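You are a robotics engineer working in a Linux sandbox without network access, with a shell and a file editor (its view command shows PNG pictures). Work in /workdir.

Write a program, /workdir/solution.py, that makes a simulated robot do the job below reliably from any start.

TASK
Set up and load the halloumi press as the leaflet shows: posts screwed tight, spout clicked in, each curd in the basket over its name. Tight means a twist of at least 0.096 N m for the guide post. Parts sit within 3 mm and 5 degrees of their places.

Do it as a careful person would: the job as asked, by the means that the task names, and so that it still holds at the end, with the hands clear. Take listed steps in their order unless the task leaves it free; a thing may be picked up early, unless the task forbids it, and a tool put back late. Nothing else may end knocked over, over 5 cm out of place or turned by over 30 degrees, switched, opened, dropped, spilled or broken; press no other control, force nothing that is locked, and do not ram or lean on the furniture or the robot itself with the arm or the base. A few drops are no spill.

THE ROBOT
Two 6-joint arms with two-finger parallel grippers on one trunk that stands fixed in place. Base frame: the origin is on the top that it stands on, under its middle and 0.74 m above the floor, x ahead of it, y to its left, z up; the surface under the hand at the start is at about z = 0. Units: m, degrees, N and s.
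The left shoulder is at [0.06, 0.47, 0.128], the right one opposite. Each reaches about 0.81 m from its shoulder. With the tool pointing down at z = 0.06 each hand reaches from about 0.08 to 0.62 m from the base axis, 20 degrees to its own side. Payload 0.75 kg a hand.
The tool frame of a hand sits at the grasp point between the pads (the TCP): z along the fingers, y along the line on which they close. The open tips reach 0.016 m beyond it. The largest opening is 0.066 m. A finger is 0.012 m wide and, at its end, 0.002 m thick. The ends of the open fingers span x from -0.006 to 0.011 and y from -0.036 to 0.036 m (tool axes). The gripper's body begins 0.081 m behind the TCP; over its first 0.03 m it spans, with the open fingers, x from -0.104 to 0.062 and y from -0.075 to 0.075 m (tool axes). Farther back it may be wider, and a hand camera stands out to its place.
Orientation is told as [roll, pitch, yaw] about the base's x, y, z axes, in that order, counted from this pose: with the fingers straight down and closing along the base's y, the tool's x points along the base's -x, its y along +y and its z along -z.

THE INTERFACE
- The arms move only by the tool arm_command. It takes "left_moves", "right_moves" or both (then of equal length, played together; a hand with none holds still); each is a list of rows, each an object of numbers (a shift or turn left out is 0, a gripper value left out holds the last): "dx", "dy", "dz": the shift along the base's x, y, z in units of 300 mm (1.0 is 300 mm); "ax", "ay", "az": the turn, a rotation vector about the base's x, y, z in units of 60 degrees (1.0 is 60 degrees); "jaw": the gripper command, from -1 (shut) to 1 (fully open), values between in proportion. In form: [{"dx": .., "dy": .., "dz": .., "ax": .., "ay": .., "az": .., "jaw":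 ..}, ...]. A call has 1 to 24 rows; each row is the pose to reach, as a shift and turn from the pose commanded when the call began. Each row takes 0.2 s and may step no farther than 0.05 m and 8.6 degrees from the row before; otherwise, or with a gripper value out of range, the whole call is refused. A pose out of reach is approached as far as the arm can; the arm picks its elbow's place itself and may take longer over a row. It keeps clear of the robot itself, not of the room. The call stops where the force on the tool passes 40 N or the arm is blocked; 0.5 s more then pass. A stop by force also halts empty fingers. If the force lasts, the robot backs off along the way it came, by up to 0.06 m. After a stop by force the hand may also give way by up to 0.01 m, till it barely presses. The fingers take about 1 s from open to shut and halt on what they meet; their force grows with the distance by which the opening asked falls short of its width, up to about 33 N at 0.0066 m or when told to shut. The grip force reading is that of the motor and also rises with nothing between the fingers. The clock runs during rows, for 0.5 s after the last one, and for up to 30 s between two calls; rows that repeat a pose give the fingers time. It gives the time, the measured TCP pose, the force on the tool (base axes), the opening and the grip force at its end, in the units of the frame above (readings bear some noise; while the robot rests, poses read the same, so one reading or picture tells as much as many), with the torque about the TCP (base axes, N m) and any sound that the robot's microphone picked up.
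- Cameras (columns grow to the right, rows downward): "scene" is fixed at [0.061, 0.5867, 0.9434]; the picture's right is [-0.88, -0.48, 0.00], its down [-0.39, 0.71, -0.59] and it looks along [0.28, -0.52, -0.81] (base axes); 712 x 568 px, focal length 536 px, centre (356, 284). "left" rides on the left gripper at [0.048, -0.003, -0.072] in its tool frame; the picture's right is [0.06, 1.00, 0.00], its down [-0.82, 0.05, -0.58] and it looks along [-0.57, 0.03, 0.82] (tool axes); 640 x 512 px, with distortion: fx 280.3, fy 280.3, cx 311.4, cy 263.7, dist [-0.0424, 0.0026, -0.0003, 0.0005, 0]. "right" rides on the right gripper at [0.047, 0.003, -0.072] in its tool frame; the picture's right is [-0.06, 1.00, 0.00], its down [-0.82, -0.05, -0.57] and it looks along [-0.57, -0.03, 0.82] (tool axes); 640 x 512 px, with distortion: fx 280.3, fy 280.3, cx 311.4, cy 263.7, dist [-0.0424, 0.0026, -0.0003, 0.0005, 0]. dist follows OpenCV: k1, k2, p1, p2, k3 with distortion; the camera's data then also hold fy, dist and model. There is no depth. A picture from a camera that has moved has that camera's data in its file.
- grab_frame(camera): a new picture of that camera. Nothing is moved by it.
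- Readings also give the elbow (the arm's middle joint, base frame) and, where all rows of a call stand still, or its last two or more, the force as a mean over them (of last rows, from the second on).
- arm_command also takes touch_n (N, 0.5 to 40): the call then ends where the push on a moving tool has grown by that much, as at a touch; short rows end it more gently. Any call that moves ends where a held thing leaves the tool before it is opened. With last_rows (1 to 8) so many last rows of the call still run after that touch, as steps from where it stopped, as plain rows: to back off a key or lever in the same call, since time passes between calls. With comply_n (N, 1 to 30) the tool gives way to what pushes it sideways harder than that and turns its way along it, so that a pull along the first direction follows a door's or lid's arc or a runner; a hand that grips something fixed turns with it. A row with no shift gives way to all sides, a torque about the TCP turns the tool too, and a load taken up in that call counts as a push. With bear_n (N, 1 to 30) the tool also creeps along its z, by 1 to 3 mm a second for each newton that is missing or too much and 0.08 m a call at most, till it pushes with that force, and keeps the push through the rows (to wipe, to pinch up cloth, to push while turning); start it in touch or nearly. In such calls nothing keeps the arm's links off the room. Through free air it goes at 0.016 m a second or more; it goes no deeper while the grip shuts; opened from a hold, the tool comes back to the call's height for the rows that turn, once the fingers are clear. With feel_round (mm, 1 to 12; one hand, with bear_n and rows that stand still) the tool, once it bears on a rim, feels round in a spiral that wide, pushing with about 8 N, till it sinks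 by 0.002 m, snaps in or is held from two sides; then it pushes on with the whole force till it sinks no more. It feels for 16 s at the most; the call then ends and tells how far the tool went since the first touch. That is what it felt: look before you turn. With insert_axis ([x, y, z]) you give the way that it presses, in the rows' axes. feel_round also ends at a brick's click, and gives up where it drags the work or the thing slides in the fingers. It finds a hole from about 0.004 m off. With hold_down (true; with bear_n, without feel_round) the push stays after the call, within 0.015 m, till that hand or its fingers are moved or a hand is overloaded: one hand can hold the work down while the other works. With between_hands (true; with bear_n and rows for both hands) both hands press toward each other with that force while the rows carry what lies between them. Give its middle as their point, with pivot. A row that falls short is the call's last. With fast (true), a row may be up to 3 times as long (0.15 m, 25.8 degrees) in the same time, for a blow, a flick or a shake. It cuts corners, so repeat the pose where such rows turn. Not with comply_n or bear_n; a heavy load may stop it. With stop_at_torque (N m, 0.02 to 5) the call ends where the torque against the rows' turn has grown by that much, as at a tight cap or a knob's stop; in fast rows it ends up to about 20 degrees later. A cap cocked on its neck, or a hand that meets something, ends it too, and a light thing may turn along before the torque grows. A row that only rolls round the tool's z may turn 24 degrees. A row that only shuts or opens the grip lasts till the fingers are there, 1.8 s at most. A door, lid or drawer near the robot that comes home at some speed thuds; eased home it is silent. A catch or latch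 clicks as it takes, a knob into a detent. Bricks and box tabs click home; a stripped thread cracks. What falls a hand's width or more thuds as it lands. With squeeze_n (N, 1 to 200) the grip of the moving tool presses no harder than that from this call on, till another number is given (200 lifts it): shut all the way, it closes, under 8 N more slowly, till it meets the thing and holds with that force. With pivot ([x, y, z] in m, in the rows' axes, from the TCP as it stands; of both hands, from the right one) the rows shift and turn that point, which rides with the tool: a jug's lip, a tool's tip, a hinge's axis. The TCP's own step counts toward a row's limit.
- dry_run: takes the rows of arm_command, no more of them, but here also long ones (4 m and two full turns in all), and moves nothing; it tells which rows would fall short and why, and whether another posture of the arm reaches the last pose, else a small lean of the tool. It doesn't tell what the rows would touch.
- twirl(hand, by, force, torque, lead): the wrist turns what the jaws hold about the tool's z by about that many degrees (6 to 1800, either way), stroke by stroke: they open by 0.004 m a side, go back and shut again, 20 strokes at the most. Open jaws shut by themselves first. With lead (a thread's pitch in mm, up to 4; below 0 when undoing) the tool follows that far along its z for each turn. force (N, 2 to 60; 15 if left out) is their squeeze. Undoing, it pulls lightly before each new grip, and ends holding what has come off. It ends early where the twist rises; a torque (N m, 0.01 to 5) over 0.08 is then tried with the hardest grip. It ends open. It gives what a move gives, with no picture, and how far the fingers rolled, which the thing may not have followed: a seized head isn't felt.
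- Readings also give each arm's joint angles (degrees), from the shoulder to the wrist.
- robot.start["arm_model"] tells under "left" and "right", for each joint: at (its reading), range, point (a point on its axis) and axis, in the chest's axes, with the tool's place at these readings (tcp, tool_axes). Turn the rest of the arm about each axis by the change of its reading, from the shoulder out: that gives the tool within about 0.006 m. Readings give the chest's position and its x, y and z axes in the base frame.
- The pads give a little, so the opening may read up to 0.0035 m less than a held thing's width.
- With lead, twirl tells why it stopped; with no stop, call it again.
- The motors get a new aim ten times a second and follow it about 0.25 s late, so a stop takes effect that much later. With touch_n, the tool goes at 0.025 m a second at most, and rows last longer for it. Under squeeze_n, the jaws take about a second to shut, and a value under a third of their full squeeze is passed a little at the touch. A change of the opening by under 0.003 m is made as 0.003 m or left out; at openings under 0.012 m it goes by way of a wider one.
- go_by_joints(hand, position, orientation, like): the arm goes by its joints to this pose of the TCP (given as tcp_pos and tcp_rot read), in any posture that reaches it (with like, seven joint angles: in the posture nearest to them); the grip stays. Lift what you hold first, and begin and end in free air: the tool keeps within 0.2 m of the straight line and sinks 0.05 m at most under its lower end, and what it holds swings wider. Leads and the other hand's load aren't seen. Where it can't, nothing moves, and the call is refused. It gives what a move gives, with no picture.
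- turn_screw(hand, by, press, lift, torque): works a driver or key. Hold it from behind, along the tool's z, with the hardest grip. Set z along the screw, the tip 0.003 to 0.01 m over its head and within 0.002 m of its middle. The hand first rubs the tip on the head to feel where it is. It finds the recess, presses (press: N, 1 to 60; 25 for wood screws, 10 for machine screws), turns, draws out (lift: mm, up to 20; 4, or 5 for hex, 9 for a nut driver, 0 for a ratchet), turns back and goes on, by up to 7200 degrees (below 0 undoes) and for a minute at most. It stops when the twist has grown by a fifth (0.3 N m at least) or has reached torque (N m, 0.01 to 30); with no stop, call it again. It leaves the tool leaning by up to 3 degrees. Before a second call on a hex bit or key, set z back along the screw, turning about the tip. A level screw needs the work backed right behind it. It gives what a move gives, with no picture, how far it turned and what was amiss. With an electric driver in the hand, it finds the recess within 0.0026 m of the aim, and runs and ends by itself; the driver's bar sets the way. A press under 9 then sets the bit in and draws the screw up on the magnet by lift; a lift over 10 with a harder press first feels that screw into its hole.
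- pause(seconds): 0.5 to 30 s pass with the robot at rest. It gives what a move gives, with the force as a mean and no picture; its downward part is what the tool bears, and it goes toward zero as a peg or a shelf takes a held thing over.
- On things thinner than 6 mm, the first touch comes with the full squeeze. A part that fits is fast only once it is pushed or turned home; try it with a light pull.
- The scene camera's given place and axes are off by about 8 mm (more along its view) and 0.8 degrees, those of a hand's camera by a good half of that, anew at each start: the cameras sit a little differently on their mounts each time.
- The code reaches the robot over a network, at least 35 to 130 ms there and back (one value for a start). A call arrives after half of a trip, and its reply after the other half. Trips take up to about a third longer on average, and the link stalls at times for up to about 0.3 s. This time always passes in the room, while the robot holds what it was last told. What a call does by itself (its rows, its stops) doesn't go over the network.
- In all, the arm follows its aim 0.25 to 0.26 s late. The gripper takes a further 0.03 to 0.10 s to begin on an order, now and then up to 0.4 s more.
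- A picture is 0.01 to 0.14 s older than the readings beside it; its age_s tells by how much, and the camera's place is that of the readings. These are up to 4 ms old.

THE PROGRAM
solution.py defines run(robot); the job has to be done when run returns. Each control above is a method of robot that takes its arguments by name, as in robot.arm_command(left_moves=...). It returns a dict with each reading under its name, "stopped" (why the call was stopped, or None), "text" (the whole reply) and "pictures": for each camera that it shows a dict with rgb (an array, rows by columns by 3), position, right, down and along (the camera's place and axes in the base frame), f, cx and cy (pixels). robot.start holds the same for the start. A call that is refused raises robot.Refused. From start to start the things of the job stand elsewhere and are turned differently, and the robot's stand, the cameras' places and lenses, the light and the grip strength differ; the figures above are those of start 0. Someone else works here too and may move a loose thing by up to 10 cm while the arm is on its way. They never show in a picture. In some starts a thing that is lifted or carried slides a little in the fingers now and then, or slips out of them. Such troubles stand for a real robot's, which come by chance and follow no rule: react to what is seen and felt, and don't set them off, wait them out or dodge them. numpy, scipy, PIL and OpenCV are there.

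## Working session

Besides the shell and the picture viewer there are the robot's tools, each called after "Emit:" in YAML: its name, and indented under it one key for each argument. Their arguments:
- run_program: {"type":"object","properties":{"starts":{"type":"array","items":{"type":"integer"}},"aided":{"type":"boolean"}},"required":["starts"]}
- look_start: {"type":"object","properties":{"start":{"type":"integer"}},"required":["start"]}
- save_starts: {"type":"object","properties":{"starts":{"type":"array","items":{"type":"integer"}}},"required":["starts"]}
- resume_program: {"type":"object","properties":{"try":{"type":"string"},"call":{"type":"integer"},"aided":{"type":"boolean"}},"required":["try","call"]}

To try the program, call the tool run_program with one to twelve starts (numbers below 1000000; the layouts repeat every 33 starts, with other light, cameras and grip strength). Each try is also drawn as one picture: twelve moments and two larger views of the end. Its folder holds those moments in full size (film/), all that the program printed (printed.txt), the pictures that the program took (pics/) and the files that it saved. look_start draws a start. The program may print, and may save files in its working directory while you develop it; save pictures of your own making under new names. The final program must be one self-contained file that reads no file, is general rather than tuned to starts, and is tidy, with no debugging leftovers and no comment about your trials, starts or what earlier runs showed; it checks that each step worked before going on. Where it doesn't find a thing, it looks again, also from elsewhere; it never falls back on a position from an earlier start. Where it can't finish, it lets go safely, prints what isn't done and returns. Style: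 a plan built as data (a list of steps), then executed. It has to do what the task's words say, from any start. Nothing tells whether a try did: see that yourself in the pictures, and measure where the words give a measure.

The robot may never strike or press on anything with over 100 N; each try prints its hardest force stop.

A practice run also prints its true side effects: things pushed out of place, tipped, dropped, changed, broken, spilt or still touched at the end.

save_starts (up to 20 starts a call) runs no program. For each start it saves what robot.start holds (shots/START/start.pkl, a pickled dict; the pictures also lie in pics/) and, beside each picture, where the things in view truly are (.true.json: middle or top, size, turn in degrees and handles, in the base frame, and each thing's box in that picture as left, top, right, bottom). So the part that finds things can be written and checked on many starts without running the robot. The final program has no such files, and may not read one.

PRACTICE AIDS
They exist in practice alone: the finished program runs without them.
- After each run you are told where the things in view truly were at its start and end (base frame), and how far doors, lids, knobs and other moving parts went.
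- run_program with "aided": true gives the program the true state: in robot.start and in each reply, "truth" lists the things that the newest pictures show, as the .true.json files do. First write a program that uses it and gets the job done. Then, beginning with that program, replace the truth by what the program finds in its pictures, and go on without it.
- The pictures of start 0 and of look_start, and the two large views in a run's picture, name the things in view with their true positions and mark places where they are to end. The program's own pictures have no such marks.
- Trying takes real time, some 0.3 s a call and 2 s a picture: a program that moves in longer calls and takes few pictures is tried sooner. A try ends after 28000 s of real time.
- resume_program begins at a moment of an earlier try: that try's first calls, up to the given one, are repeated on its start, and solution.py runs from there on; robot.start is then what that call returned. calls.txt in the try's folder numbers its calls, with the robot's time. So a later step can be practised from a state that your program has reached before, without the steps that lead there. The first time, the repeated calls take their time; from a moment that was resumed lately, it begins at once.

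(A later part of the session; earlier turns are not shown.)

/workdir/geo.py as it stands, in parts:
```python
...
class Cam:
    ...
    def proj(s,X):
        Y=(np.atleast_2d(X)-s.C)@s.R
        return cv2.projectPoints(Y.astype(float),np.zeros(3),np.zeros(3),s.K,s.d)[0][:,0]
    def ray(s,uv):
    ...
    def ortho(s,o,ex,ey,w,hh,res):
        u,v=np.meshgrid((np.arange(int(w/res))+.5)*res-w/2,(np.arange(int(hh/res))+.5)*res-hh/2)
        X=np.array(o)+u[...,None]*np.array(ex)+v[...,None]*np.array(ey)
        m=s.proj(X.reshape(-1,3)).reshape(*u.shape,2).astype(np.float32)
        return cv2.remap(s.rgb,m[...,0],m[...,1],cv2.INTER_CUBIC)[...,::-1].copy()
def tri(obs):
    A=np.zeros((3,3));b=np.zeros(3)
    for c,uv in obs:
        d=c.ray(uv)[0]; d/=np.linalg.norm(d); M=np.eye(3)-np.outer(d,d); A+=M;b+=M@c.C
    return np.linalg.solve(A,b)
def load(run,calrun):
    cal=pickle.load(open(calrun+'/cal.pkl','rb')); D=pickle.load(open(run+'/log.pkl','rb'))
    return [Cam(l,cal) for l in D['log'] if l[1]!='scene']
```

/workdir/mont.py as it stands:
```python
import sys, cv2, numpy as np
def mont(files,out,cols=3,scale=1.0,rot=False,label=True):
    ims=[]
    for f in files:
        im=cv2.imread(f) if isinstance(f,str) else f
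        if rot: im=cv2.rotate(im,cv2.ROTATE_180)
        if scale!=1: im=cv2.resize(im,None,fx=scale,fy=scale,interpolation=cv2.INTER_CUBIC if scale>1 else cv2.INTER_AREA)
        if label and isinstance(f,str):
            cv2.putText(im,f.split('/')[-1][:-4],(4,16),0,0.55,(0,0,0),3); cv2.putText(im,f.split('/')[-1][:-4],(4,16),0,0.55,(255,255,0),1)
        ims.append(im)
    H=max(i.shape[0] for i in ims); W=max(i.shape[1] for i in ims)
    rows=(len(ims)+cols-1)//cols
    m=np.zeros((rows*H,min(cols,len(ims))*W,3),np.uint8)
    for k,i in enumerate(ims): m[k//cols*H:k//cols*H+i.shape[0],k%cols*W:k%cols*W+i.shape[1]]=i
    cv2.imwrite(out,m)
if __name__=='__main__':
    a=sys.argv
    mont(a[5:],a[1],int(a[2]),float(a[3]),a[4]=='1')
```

```bash
cd /workdir; python3 -c "
from geo import *
from mont import mont
cs=load('runs/006_start0','runs/005_start0')
print([(i,c.name) for i,c in enumerate(cs)])
def crop(c,s=2): return cv2.resize(cv2.rotate(c.rgb[60:320,180:440,::-1].copy(),cv2.ROTATE_180),None,fx=s,fy=s,interpolation=cv2.INTER_CUBIC)
mont([crop(c,1.7) for c in cs if c.name in('spout','cradle')],'v/a.png',4)
mont([c.rgb[...,::-1].copy() for c in cs[:10] if c.h=='right'][::2],'v/b.png',3)
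"
```

```text
[(0, 'jaw1'), (1, 'jaw1'), (2, 'jaw0.5'), (3, 'jaw0.5'), (4, 'jaw0'), (5, 'jaw0'), (6, 'jaw-0.5'), (7, 'jaw-0.5'), (8, 'jaw-1'), (9, 'jaw-1'), (10, 'jaw1'), (11, 'jaw1'), (12, 'spout'), (13, 'spout'), (14, 'spout'), (15, 'spout'), (16, 'spout'), (17, 'spout'), (18, 'spout'), (19, 'basket'), (20, 'basket'), (21, 'basket'), (22, 'follower'), (23, 'follower'), (24, 'follower'), (25, 'beam'), (26, 'beam'), (27, 'beam'), (28, 'studL'), (29, 'studL'), (30, 'studL'), (31, 'post'), (32, 'post'), (33, 'post'), (34, 'weight'), (35, 'weight'), (36, 'weight'), (37, 'cup'), (38, 'cup'), (39, 'cup'), (40, 'curd'), (41, 'curd'), (42, 'curd'), (43, 'cradle'), (44, 'cradle'), (45, 'cradle'), (46, 'cradle'), (47, 'cradle'), (48, 'studR'), (49, 'studR'), (50, 'studR')]
```

View /workdir/v/a.png

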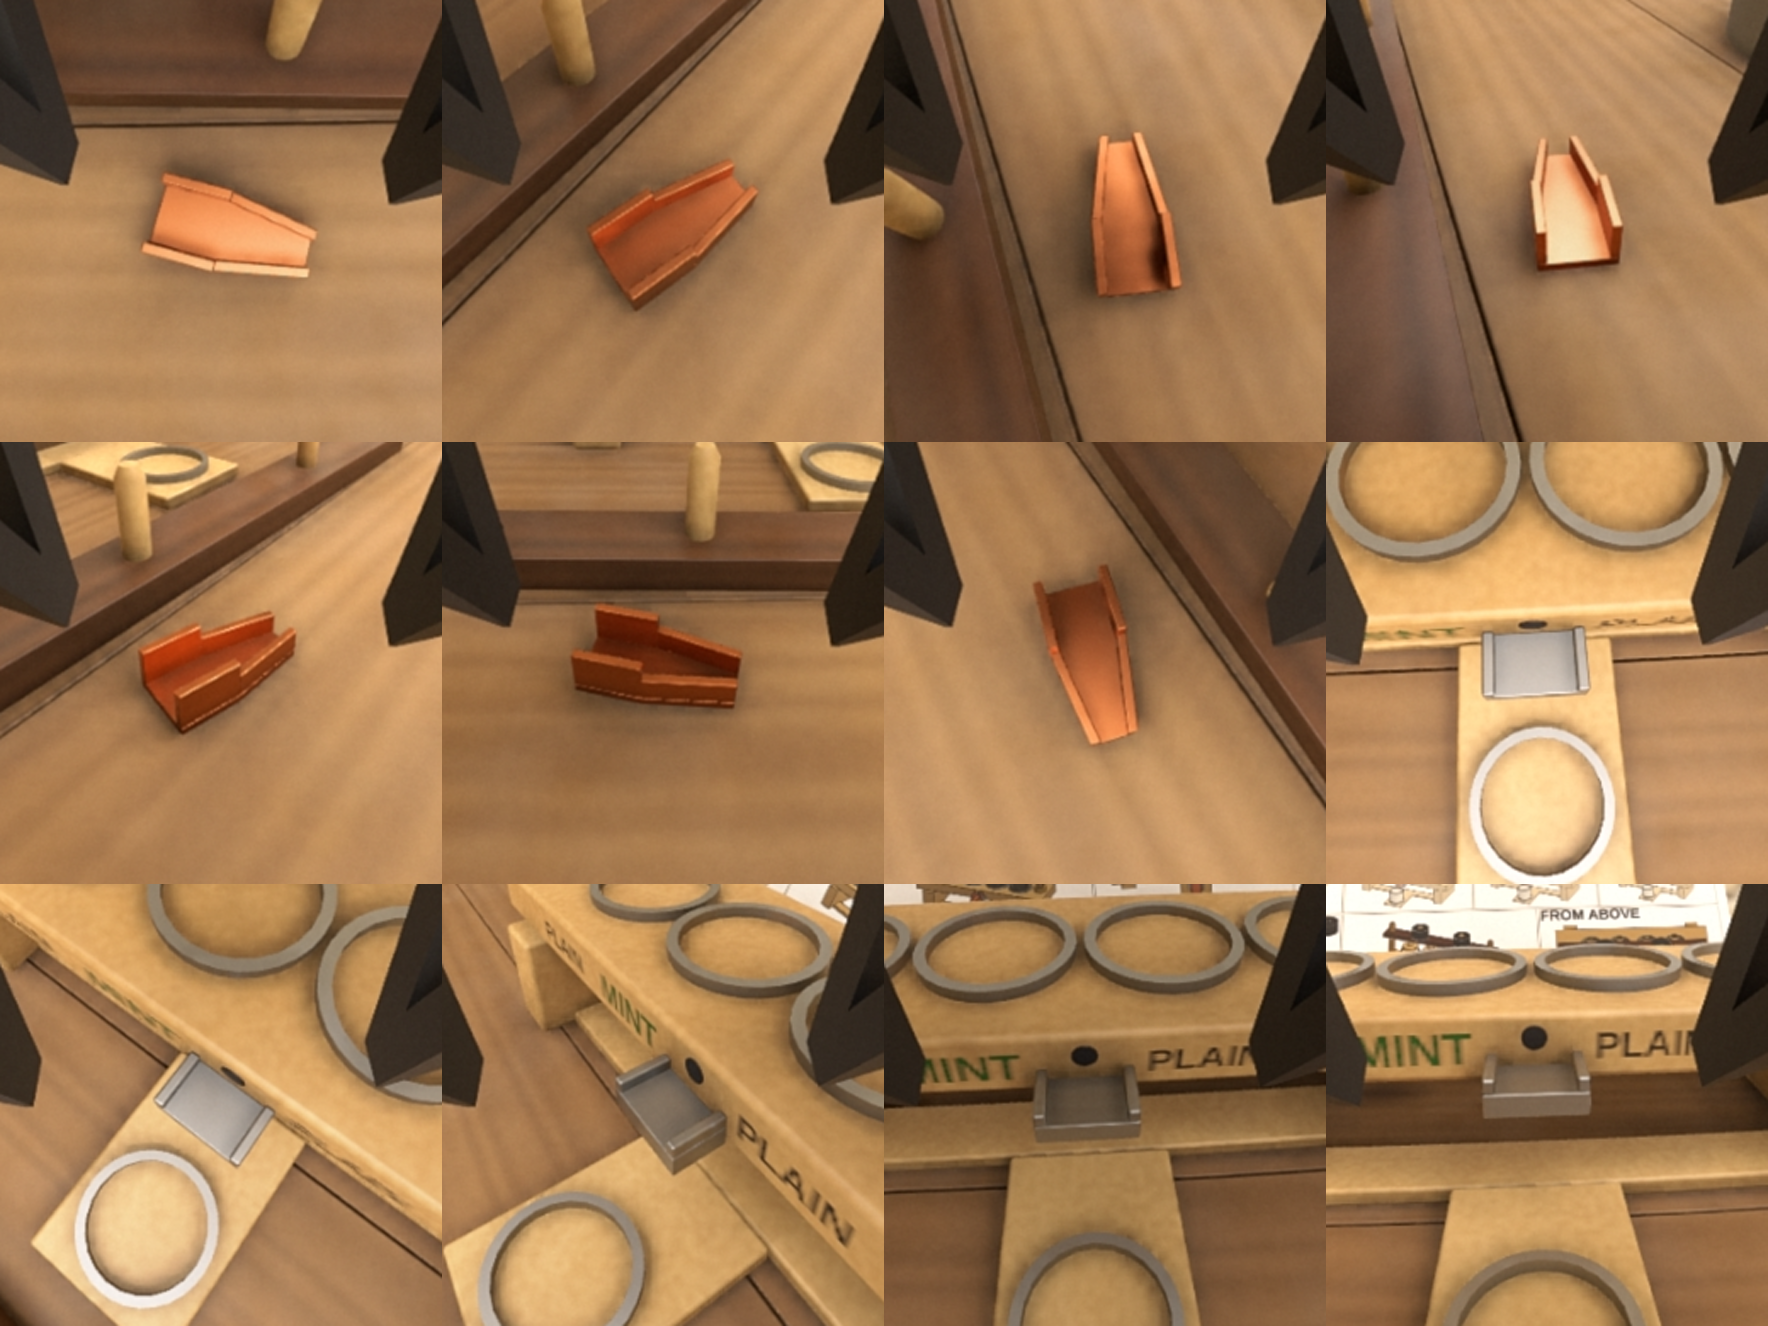

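View /workdir/v/b.png

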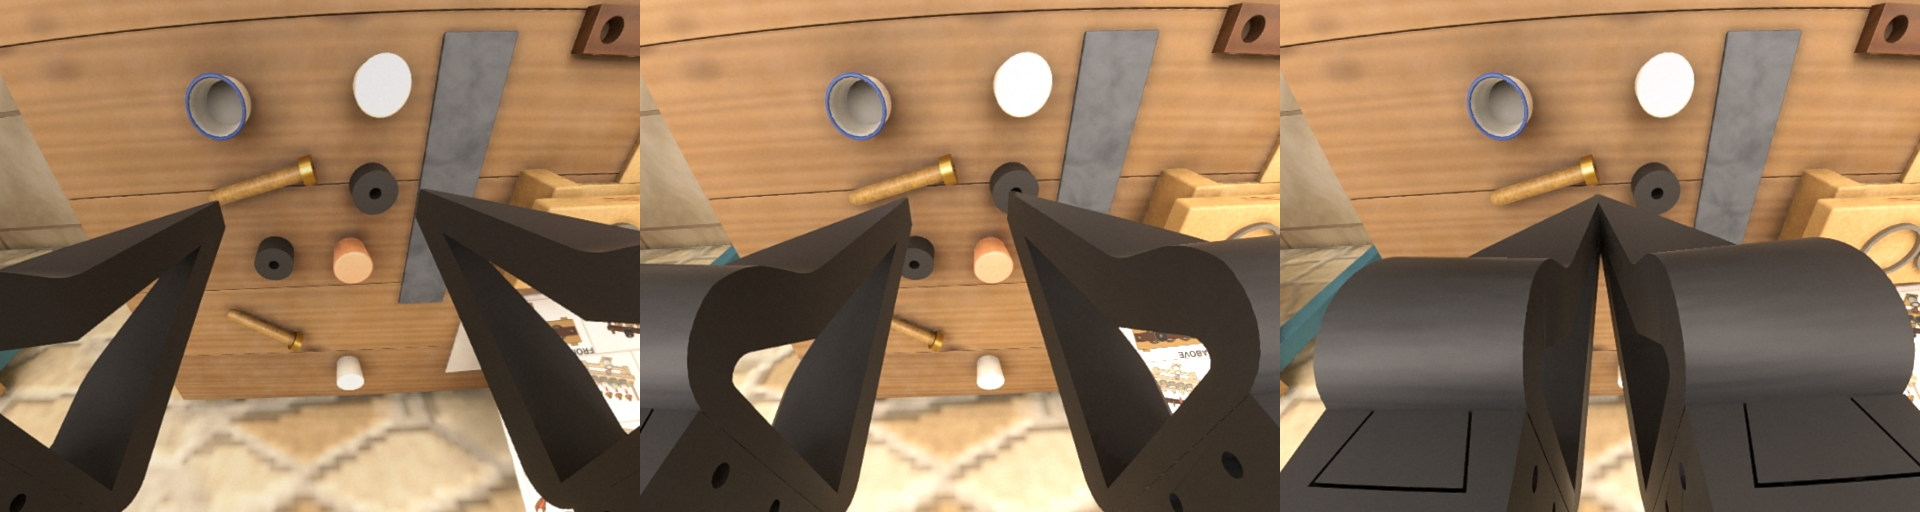

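```bash
cd /workdir; cat > m1.py <<'EOF'
from geo import *
from mont import mont
np.set_printoptions(precision=1,suppress=True)
cs=load('runs/006_start0','runs/005_start0')
T=[c for c in cs if c.name in('spout','cradle')]
def P(*pts):
    o=[]
    for X,Y in pts:
        t=int(X//442+4*(Y//442)); X%=442;Y%=442
        o.append((T[t],(439-((X+.5)/1.7-.5),319-((Y+.5)/1.7-.5))))
    return tri(o)*1e3
rr=P((143,250),(1621,233),(180,699),(572,657)); rl=P((165,174),(1535,235),(139,650),(597,605))
o=(rr+rl)/2; o[2]=0; ey=(rl-rr); ey[2]=0; ey/=np.linalg.norm(ey); ex=np.array([ey[1],-ey[0],0]); F=np.c_[ex,ey,[0,0,1]]
print(o,np.degrees(np.arctan2(ex[1],ex[0])))
for n,p in dict(rr=rr,rl=rl,rrb=P((1618,264),(184,731),(575,688)),rlb=P((1538,270),(146,682)),mid=P((214,271),(241,667),(641,659)),tr=P((308,277),(296,632),(739,685)),tl=P((316,232),(270,612),(741,651)),trb=P((733,708),(294,652))).items(): print(n,(p-o)@F)
print('fl',P((1482,696),(1033,1117),(1482,1094),(615,1088)),'fr',P((1589,691),(1140,1111),(1590,1089),(672,1147)),'frb',P((1139,1137),(1590,1114),(674,1173)),'floor',P((1537,1097),(1087,1121),(1536,695)),'bl',P((1482,632),(1035,1070),(1485,1054)),'hole',P((1532,625),(1084,1055),(1533,1037),(694,1070)))
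c5=load('runs/005_start0','runs/005_start0')
def mosaic(o,ex,ey,w,h,res,cams):
    ims=[]
    for c in cams:
        im=c.ortho(o,ex,ey,w,h,res).astype(np.float32); im[im.max(2)<80]=np.nan; ims.append(im)
    return np.nan_to_num(np.nanmedian(ims,0)).astype(np.uint8)
def grid(im,w,h,res,st=0.01):
    im=im.copy()
    for k in range(-30,31):
        u=int(round((k*st+w/2)/res)); v=int(round((k*st+h/2)/res))
        if 0<=u<im.shape[1]: cv2.line(im,(u,0),(u,12 if k%5 else 24),(255,0,0)); 
        if 0<=v<im.shape[0]: cv2.line(im,(0,v),(12 if k%5 else 24,v),(255,0,0))
    return im
cams=[c for c in c5 if c.C[0]<0.36][::2]
a=mosaic([0.425,-0.047,0.088],[0,-1,0],[-1,0,0],0.4,0.14,0.00025,cams)
b=mosaic([0.37,-0.047,0.06],[0,-1,0],[0,0,-1],0.4,0.13,0.00025,[c for c in c5 if c.C[0]<0.2])
c=mosaic([0.33,-0.047,0.008],[0,-1,0],[-1,0,0],0.4,0.12,0.00025,[c for c in c5 if c.C[0]<0.33])
cv2.imwrite('v/a.png',np.vstack([a,b,c]))
EOF
python3 m1.py 2>&1 | grep -v -i warn
```

```text
(no output)
```

View /workdir/v/a.png

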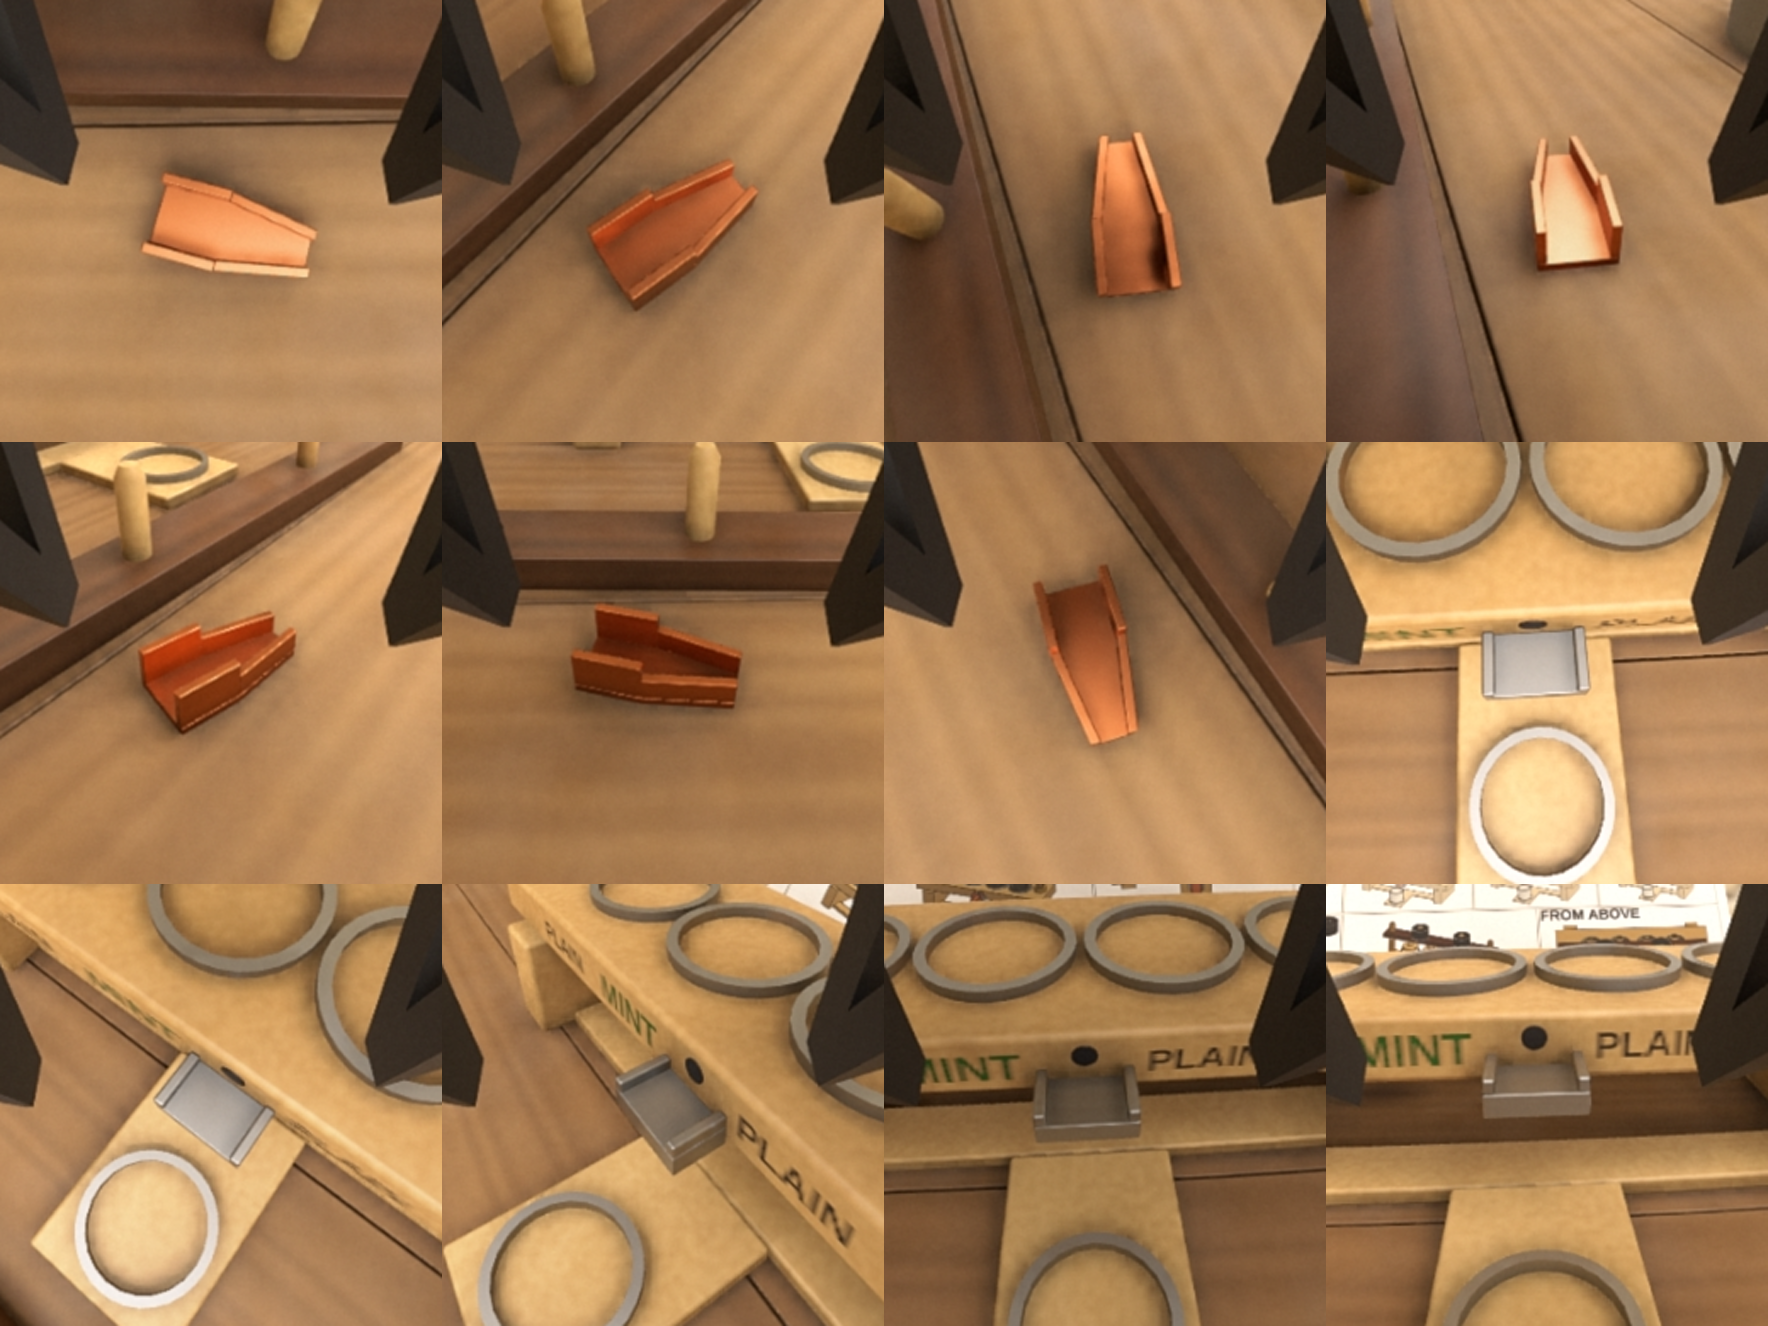

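```bash
cd /workdir; python3 - <<'EOF'
import re
s=open('geo.py').read()
s=s.replace("return cv2.projectPoints(Y.astype(float),np.zeros(3),np.zeros(3),s.K,s.d)[0][:,0]",
"x,y=(Y[:,:2]/np.maximum(Y[:,2:],1e-3)).clip(-2.2,2.2).T; r=x*x+y*y; k1,k2,p1,p2,_=s.d; g=1+k1*r+k2*r*r\n        return np.c_[x*g+2*p1*x*y+p2*(r+2*x*x),y*g+p1*(r+2*y*y)+2*p2*x*y]*s.K[0,0]+s.K[:2,2]")
open('geo.py','w').write(s)
s=open('m1.py').read()
s=s.replace("return np.nan_to_num(np.nanmedian(ims,0)).astype(np.uint8)","return np.nan_to_num(np.nanmean(ims,0)).astype(np.uint8)").replace("for c in cams:","for c in cams[:14]:")
open('m1.py','w').write(s)
EOF
python3 -W ignore m1.py; echo rc $?
```

```text
[193.   87.9   0. ] -105.79466702393417
rr [  0.  -11.6  15.5]
rl [ 0.  11.6 16.6]
rrb [  0.2 -12.    2.2]
rlb [ 1.2 11.7  1.5]
mid [ 21.2 -11.5  18.2]
tr [49.4 -6.6 11.8]
tl [48.9  6.5 12.3]
trb [48.9 -7.8  3.4]
fl [356.3 -30.4  68.3] fr [356.2 -62.8  70.2] frb [356.3 -63.1  59.5] floor [356.2 -46.9  66.9] bl [375.1 -30.2  72.1] hole [375.3 -46.5  77.7]
rc 0
```

View /workdir/v/a.png

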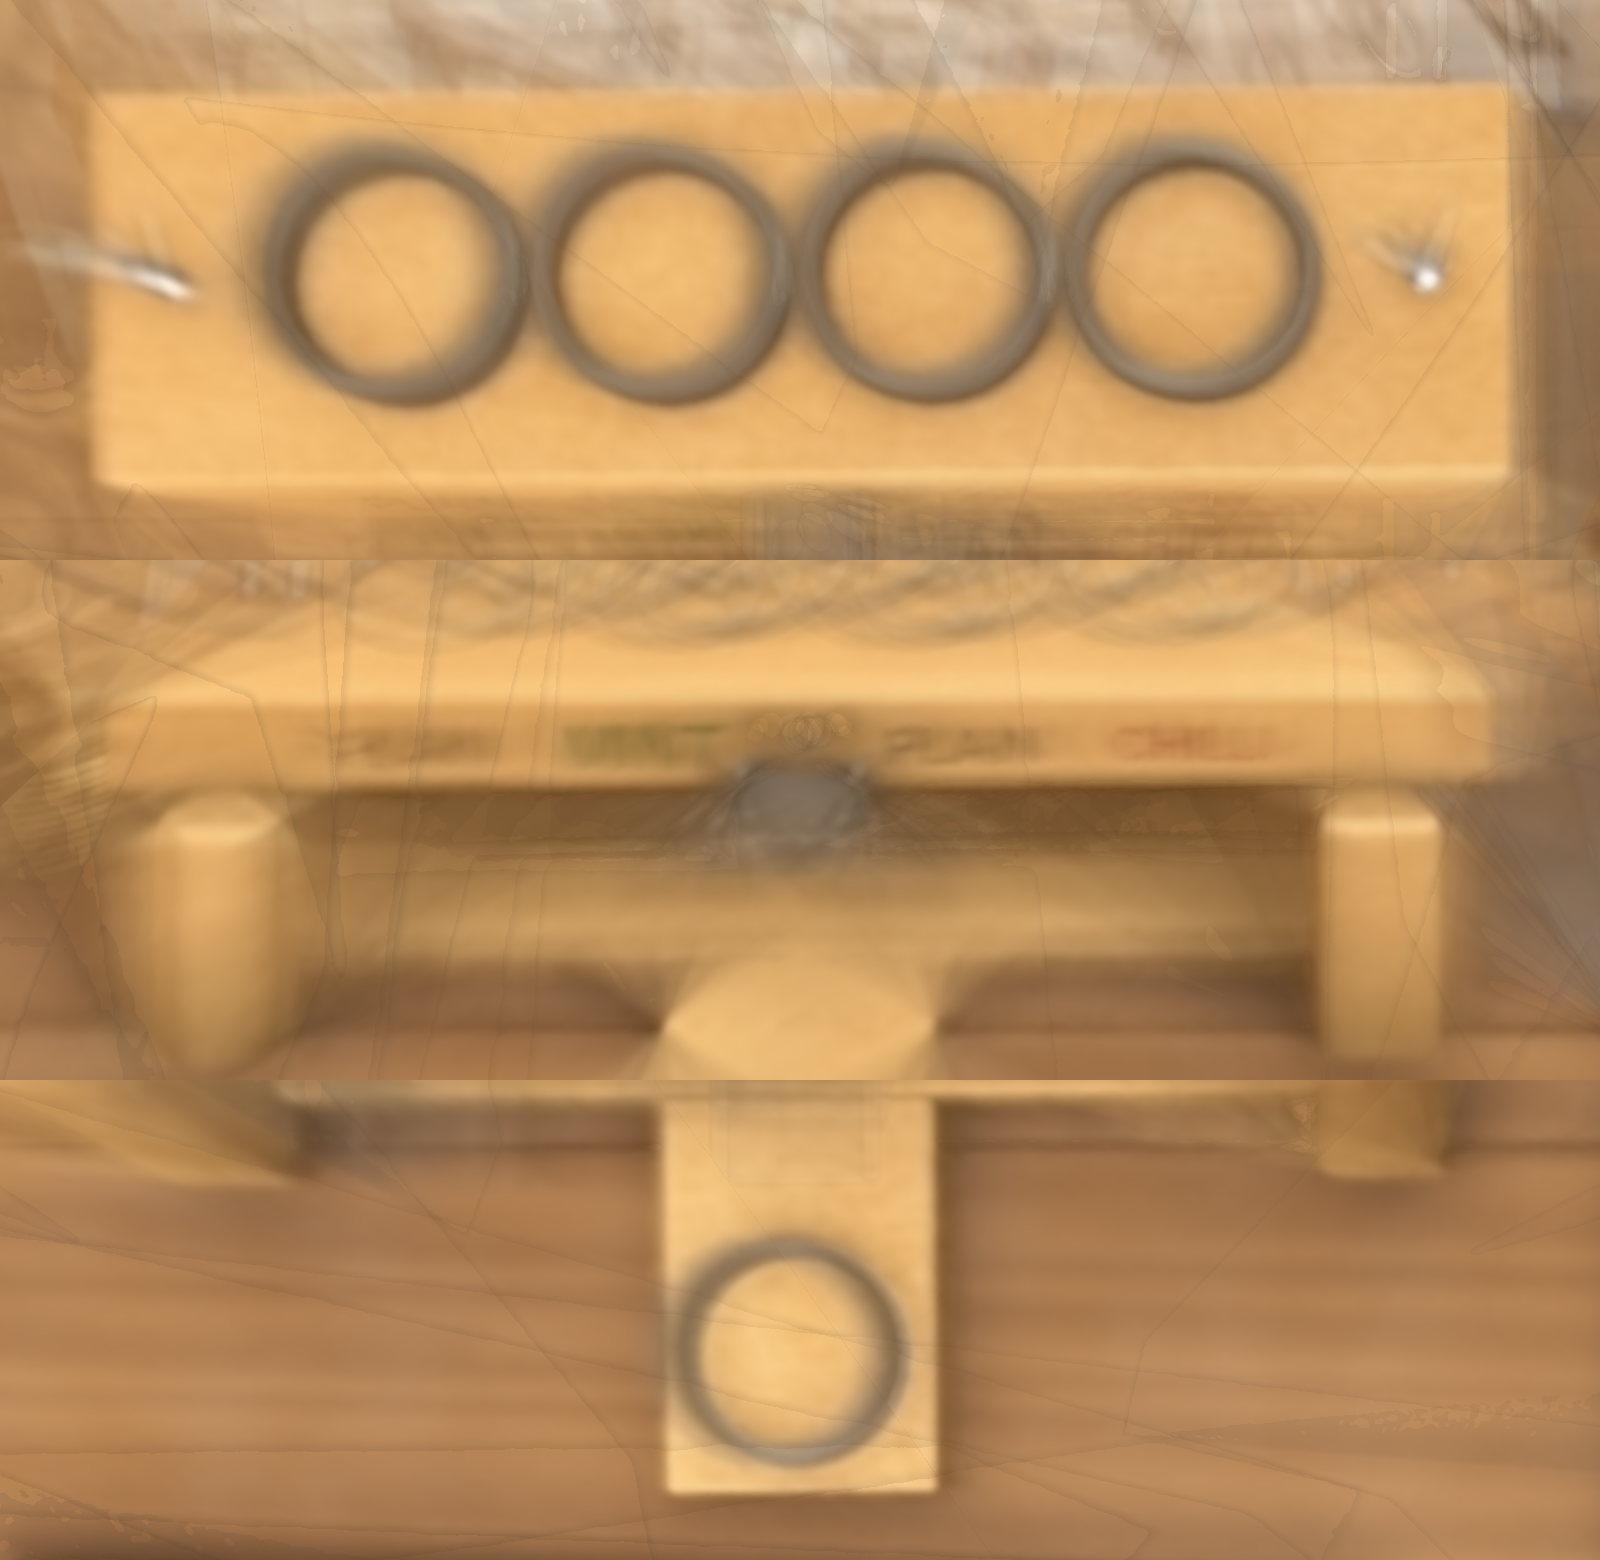

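```bash
cd /workdir; python3 -W ignore -c "
from geo import *
from mont import mont
cs=load('runs/006_start0','runs/005_start0')
print([(c.h,c.rd[c.h+'_gripper_width']) for c in cs[:12]])
def g(c): return (255*(c.rgb[170:,:,::-1]/255.*1.6).clip(0,1)**0.7).astype(np.uint8)
mont([g(cs[i]) for i in(1,3,5,7)],'v/a.png',2,1.5)
"
```

```text
[('left', 0.0659), ('right', 0.0659), ('left', 0.05), ('right', 0.05), ('left', 0.0329), ('right', 0.0329), ('left', 0.0159), ('right', 0.017), ('left', 0.0), ('right', 0.0), ('left', 0.0659), ('right', 0.0659)]
```

View /workdir/v/a.png

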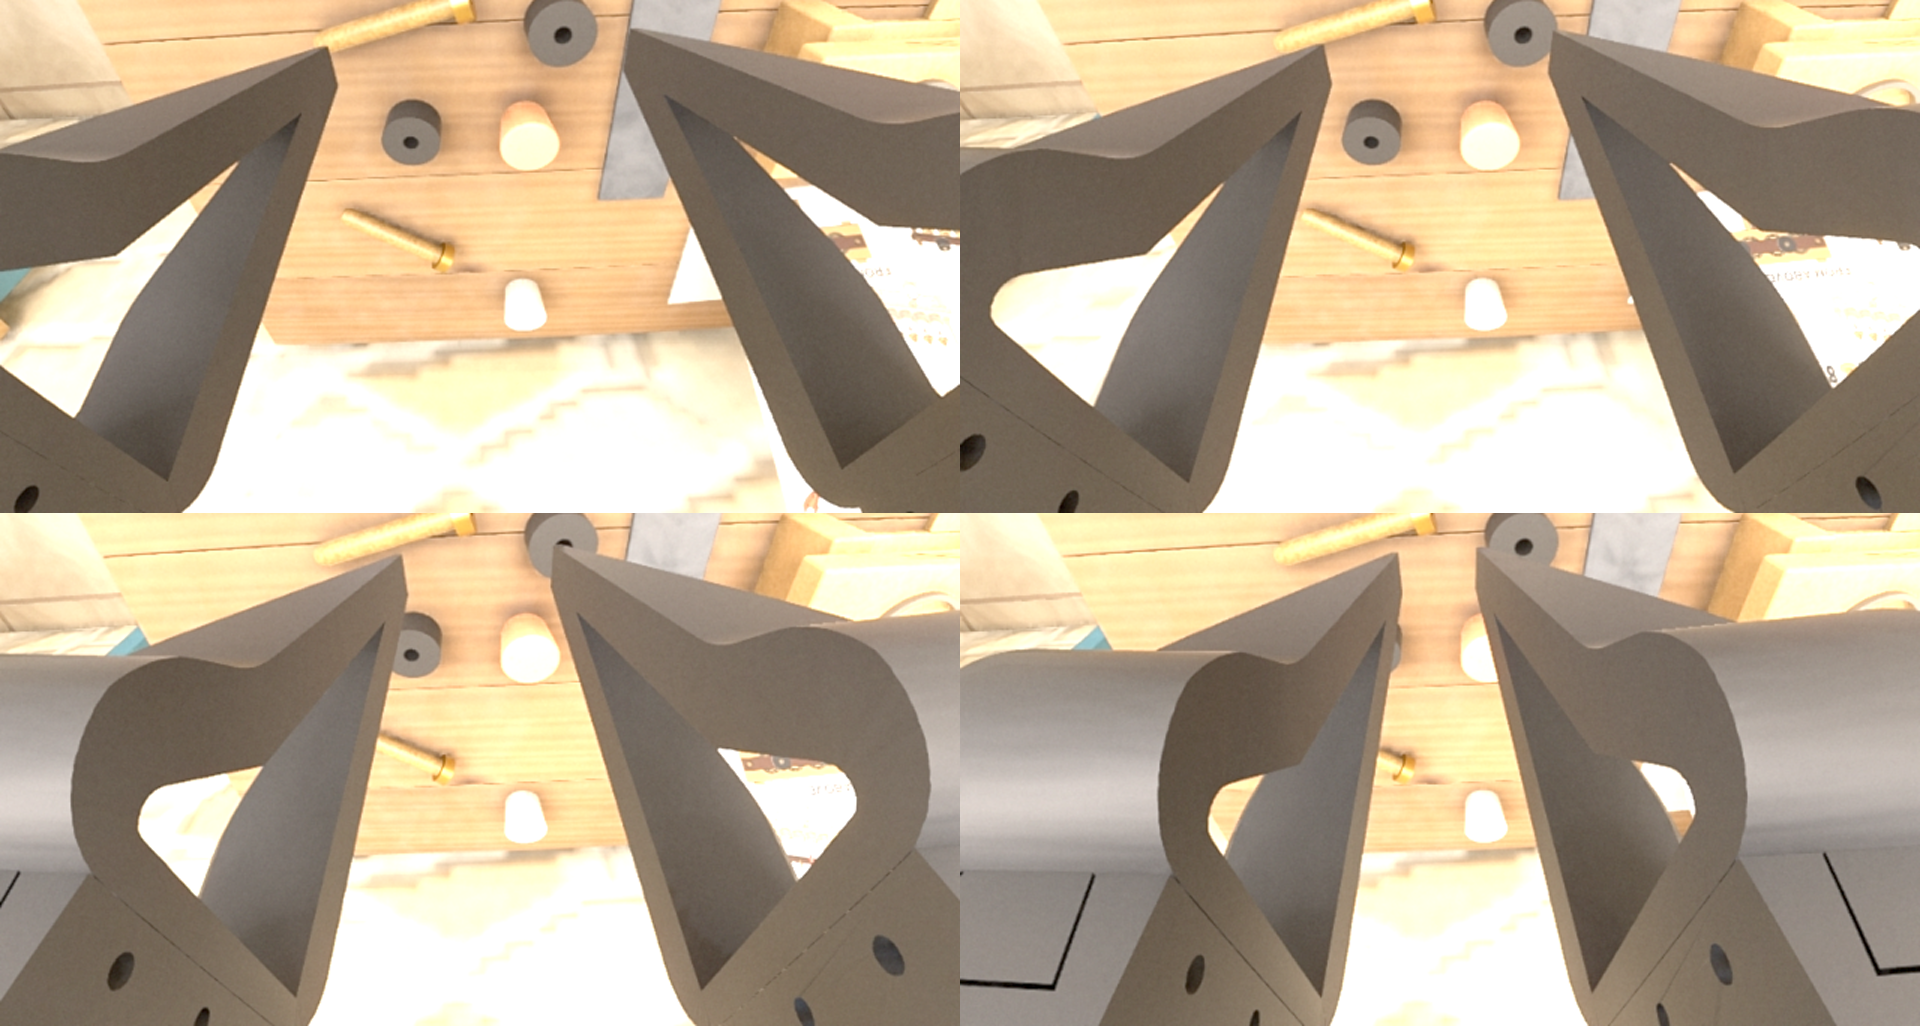

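```bash
cd /workdir; cat > m2.py <<'EOF'
from geo import *
import copy
np.set_printoptions(precision=1,suppress=True)
cs=load('runs/006_start0','runs/005_start0')
T=[cs[i] for i in(1,3,5,7)]
def P(s,*pts):
    o=[]
    for X,Y in pts:
        t=int(X//960+2*(Y//513)); X%=960;Y%=513
        c=copy.copy(T[t]); c.C=c.tR.T@(c.C-c.tp)-[0,s*c.rd['right_gripper_width']/2,0]; c.R=c.tR.T@c.R
        o.append((c,((X+.5)/1.5-.5,170+(Y+.5)/1.5-.5)))
    return tri(o)*1e3
print('tip+x',P(-1,(329,46),(1325,44),(402,555),(1397,553)),P(1,(629,28),(1553,31),(554,544),(1478,547)))
print('tip-x',P(-1,(337,87),(1332,84),(408,595),(1402,593)),P(1,(623,70),(1549,72),(551,586),(1476,588)))
print('win tip',P(-1,(301,112),(1302,110),(386,620),(1386,617)),P(1,(664,94),(1583,96),(578,611),(1496,614)))
print('win base',P(-1,(167,480),(1190,482),(297,998),(1323,997)),P(1,(842,469),(1734,473),(702,990),(1592,992)))
print('win knee',P(-1,(118,256),(1150,253),(266,765),(1300,763)),P(1,(877,225),(1760,229),(720,748),(1597,751)))
print('outer knee',P(-1,(105,161),(1140,157),(255,668),(1295,665)),P(1,(880,125),(1768,127),(720,644),(1595,648)))
print('heel',P(-1,(205,490),(1222,485),(322,1000),(1340,995)),P(1,(805,485),(1703,480),(675,995),(1575,992)))
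print('base corner',P(-1,(91,877),(1175,874)),P(1,(917,850),(1737,862)))
print('round',P(-1,(72,790),(1159,790)),P(1,(930,775),(1747,785)),P(-1,(175,658),(1240,653)),P(1,(800,627),(1650,632)))
print('back end',P(-1,(143,655),(1158,650)),P(1,(830,625),(1737,623)))
print('plate',P(-1,(122,320),(1133,325),(228,830),(1240,835)),P(1,(850,262),(1775,285),(760,810),(1650,800)))
EOF
python3 -W ignore m2.py; python3 -W ignore -c "
from geo import *
from mont import mont
cs=load('runs/006_start0','runs/005_start0')
def crop(c,s=2): return cv2.resize(cv2.rotate(c.rgb[60:320,180:440,::-1].copy(),cv2.ROTATE_180),None,fx=s,fy=s,interpolation=cv2.INTER_CUBIC)
mont([crop(cs[i],1.5) for i in(19,21,25,26,30,48,31,32,33,34,36,37,39,40,42)],'v/a.png',5)
"
```

```text
tip+x [ 6.8  0.  17.8] [ 7.1  1.  18. ]
tip-x [-1.9  0.5 15. ] [-2.   0.4 15.9]
win tip [ 1.9 -1.3 -2.2] [ 1.1  2.7 -1.2]
win base [-17.7  -6.7 -55.8] [-18.    7.6 -55.7]
win knee [  9.1  -5.9 -43. ] [  9.1   7.2 -42.8]
outer knee [ 18.2  -5.5 -38.2] [ 18.2   7.1 -37.9]
heel [-26.6  -6.7 -53.8] [-25.9   7.3 -54.3]
base corner [ 18.6  -7.1 -59.4] [ 19.3   7.5 -59.8]
round [ 23.5  -7.1 -57. ] [ 23.    7.9 -57.6] [ 25.8  -5.2 -47.2] [ 25.3   7.  -46.2]
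back end [ 12.9 -28.5 -26.6] [  8.4  34.8 -20.2]
plate [-11.1 -20.7 -38.3] [ -9.   20.  -36.5]
```

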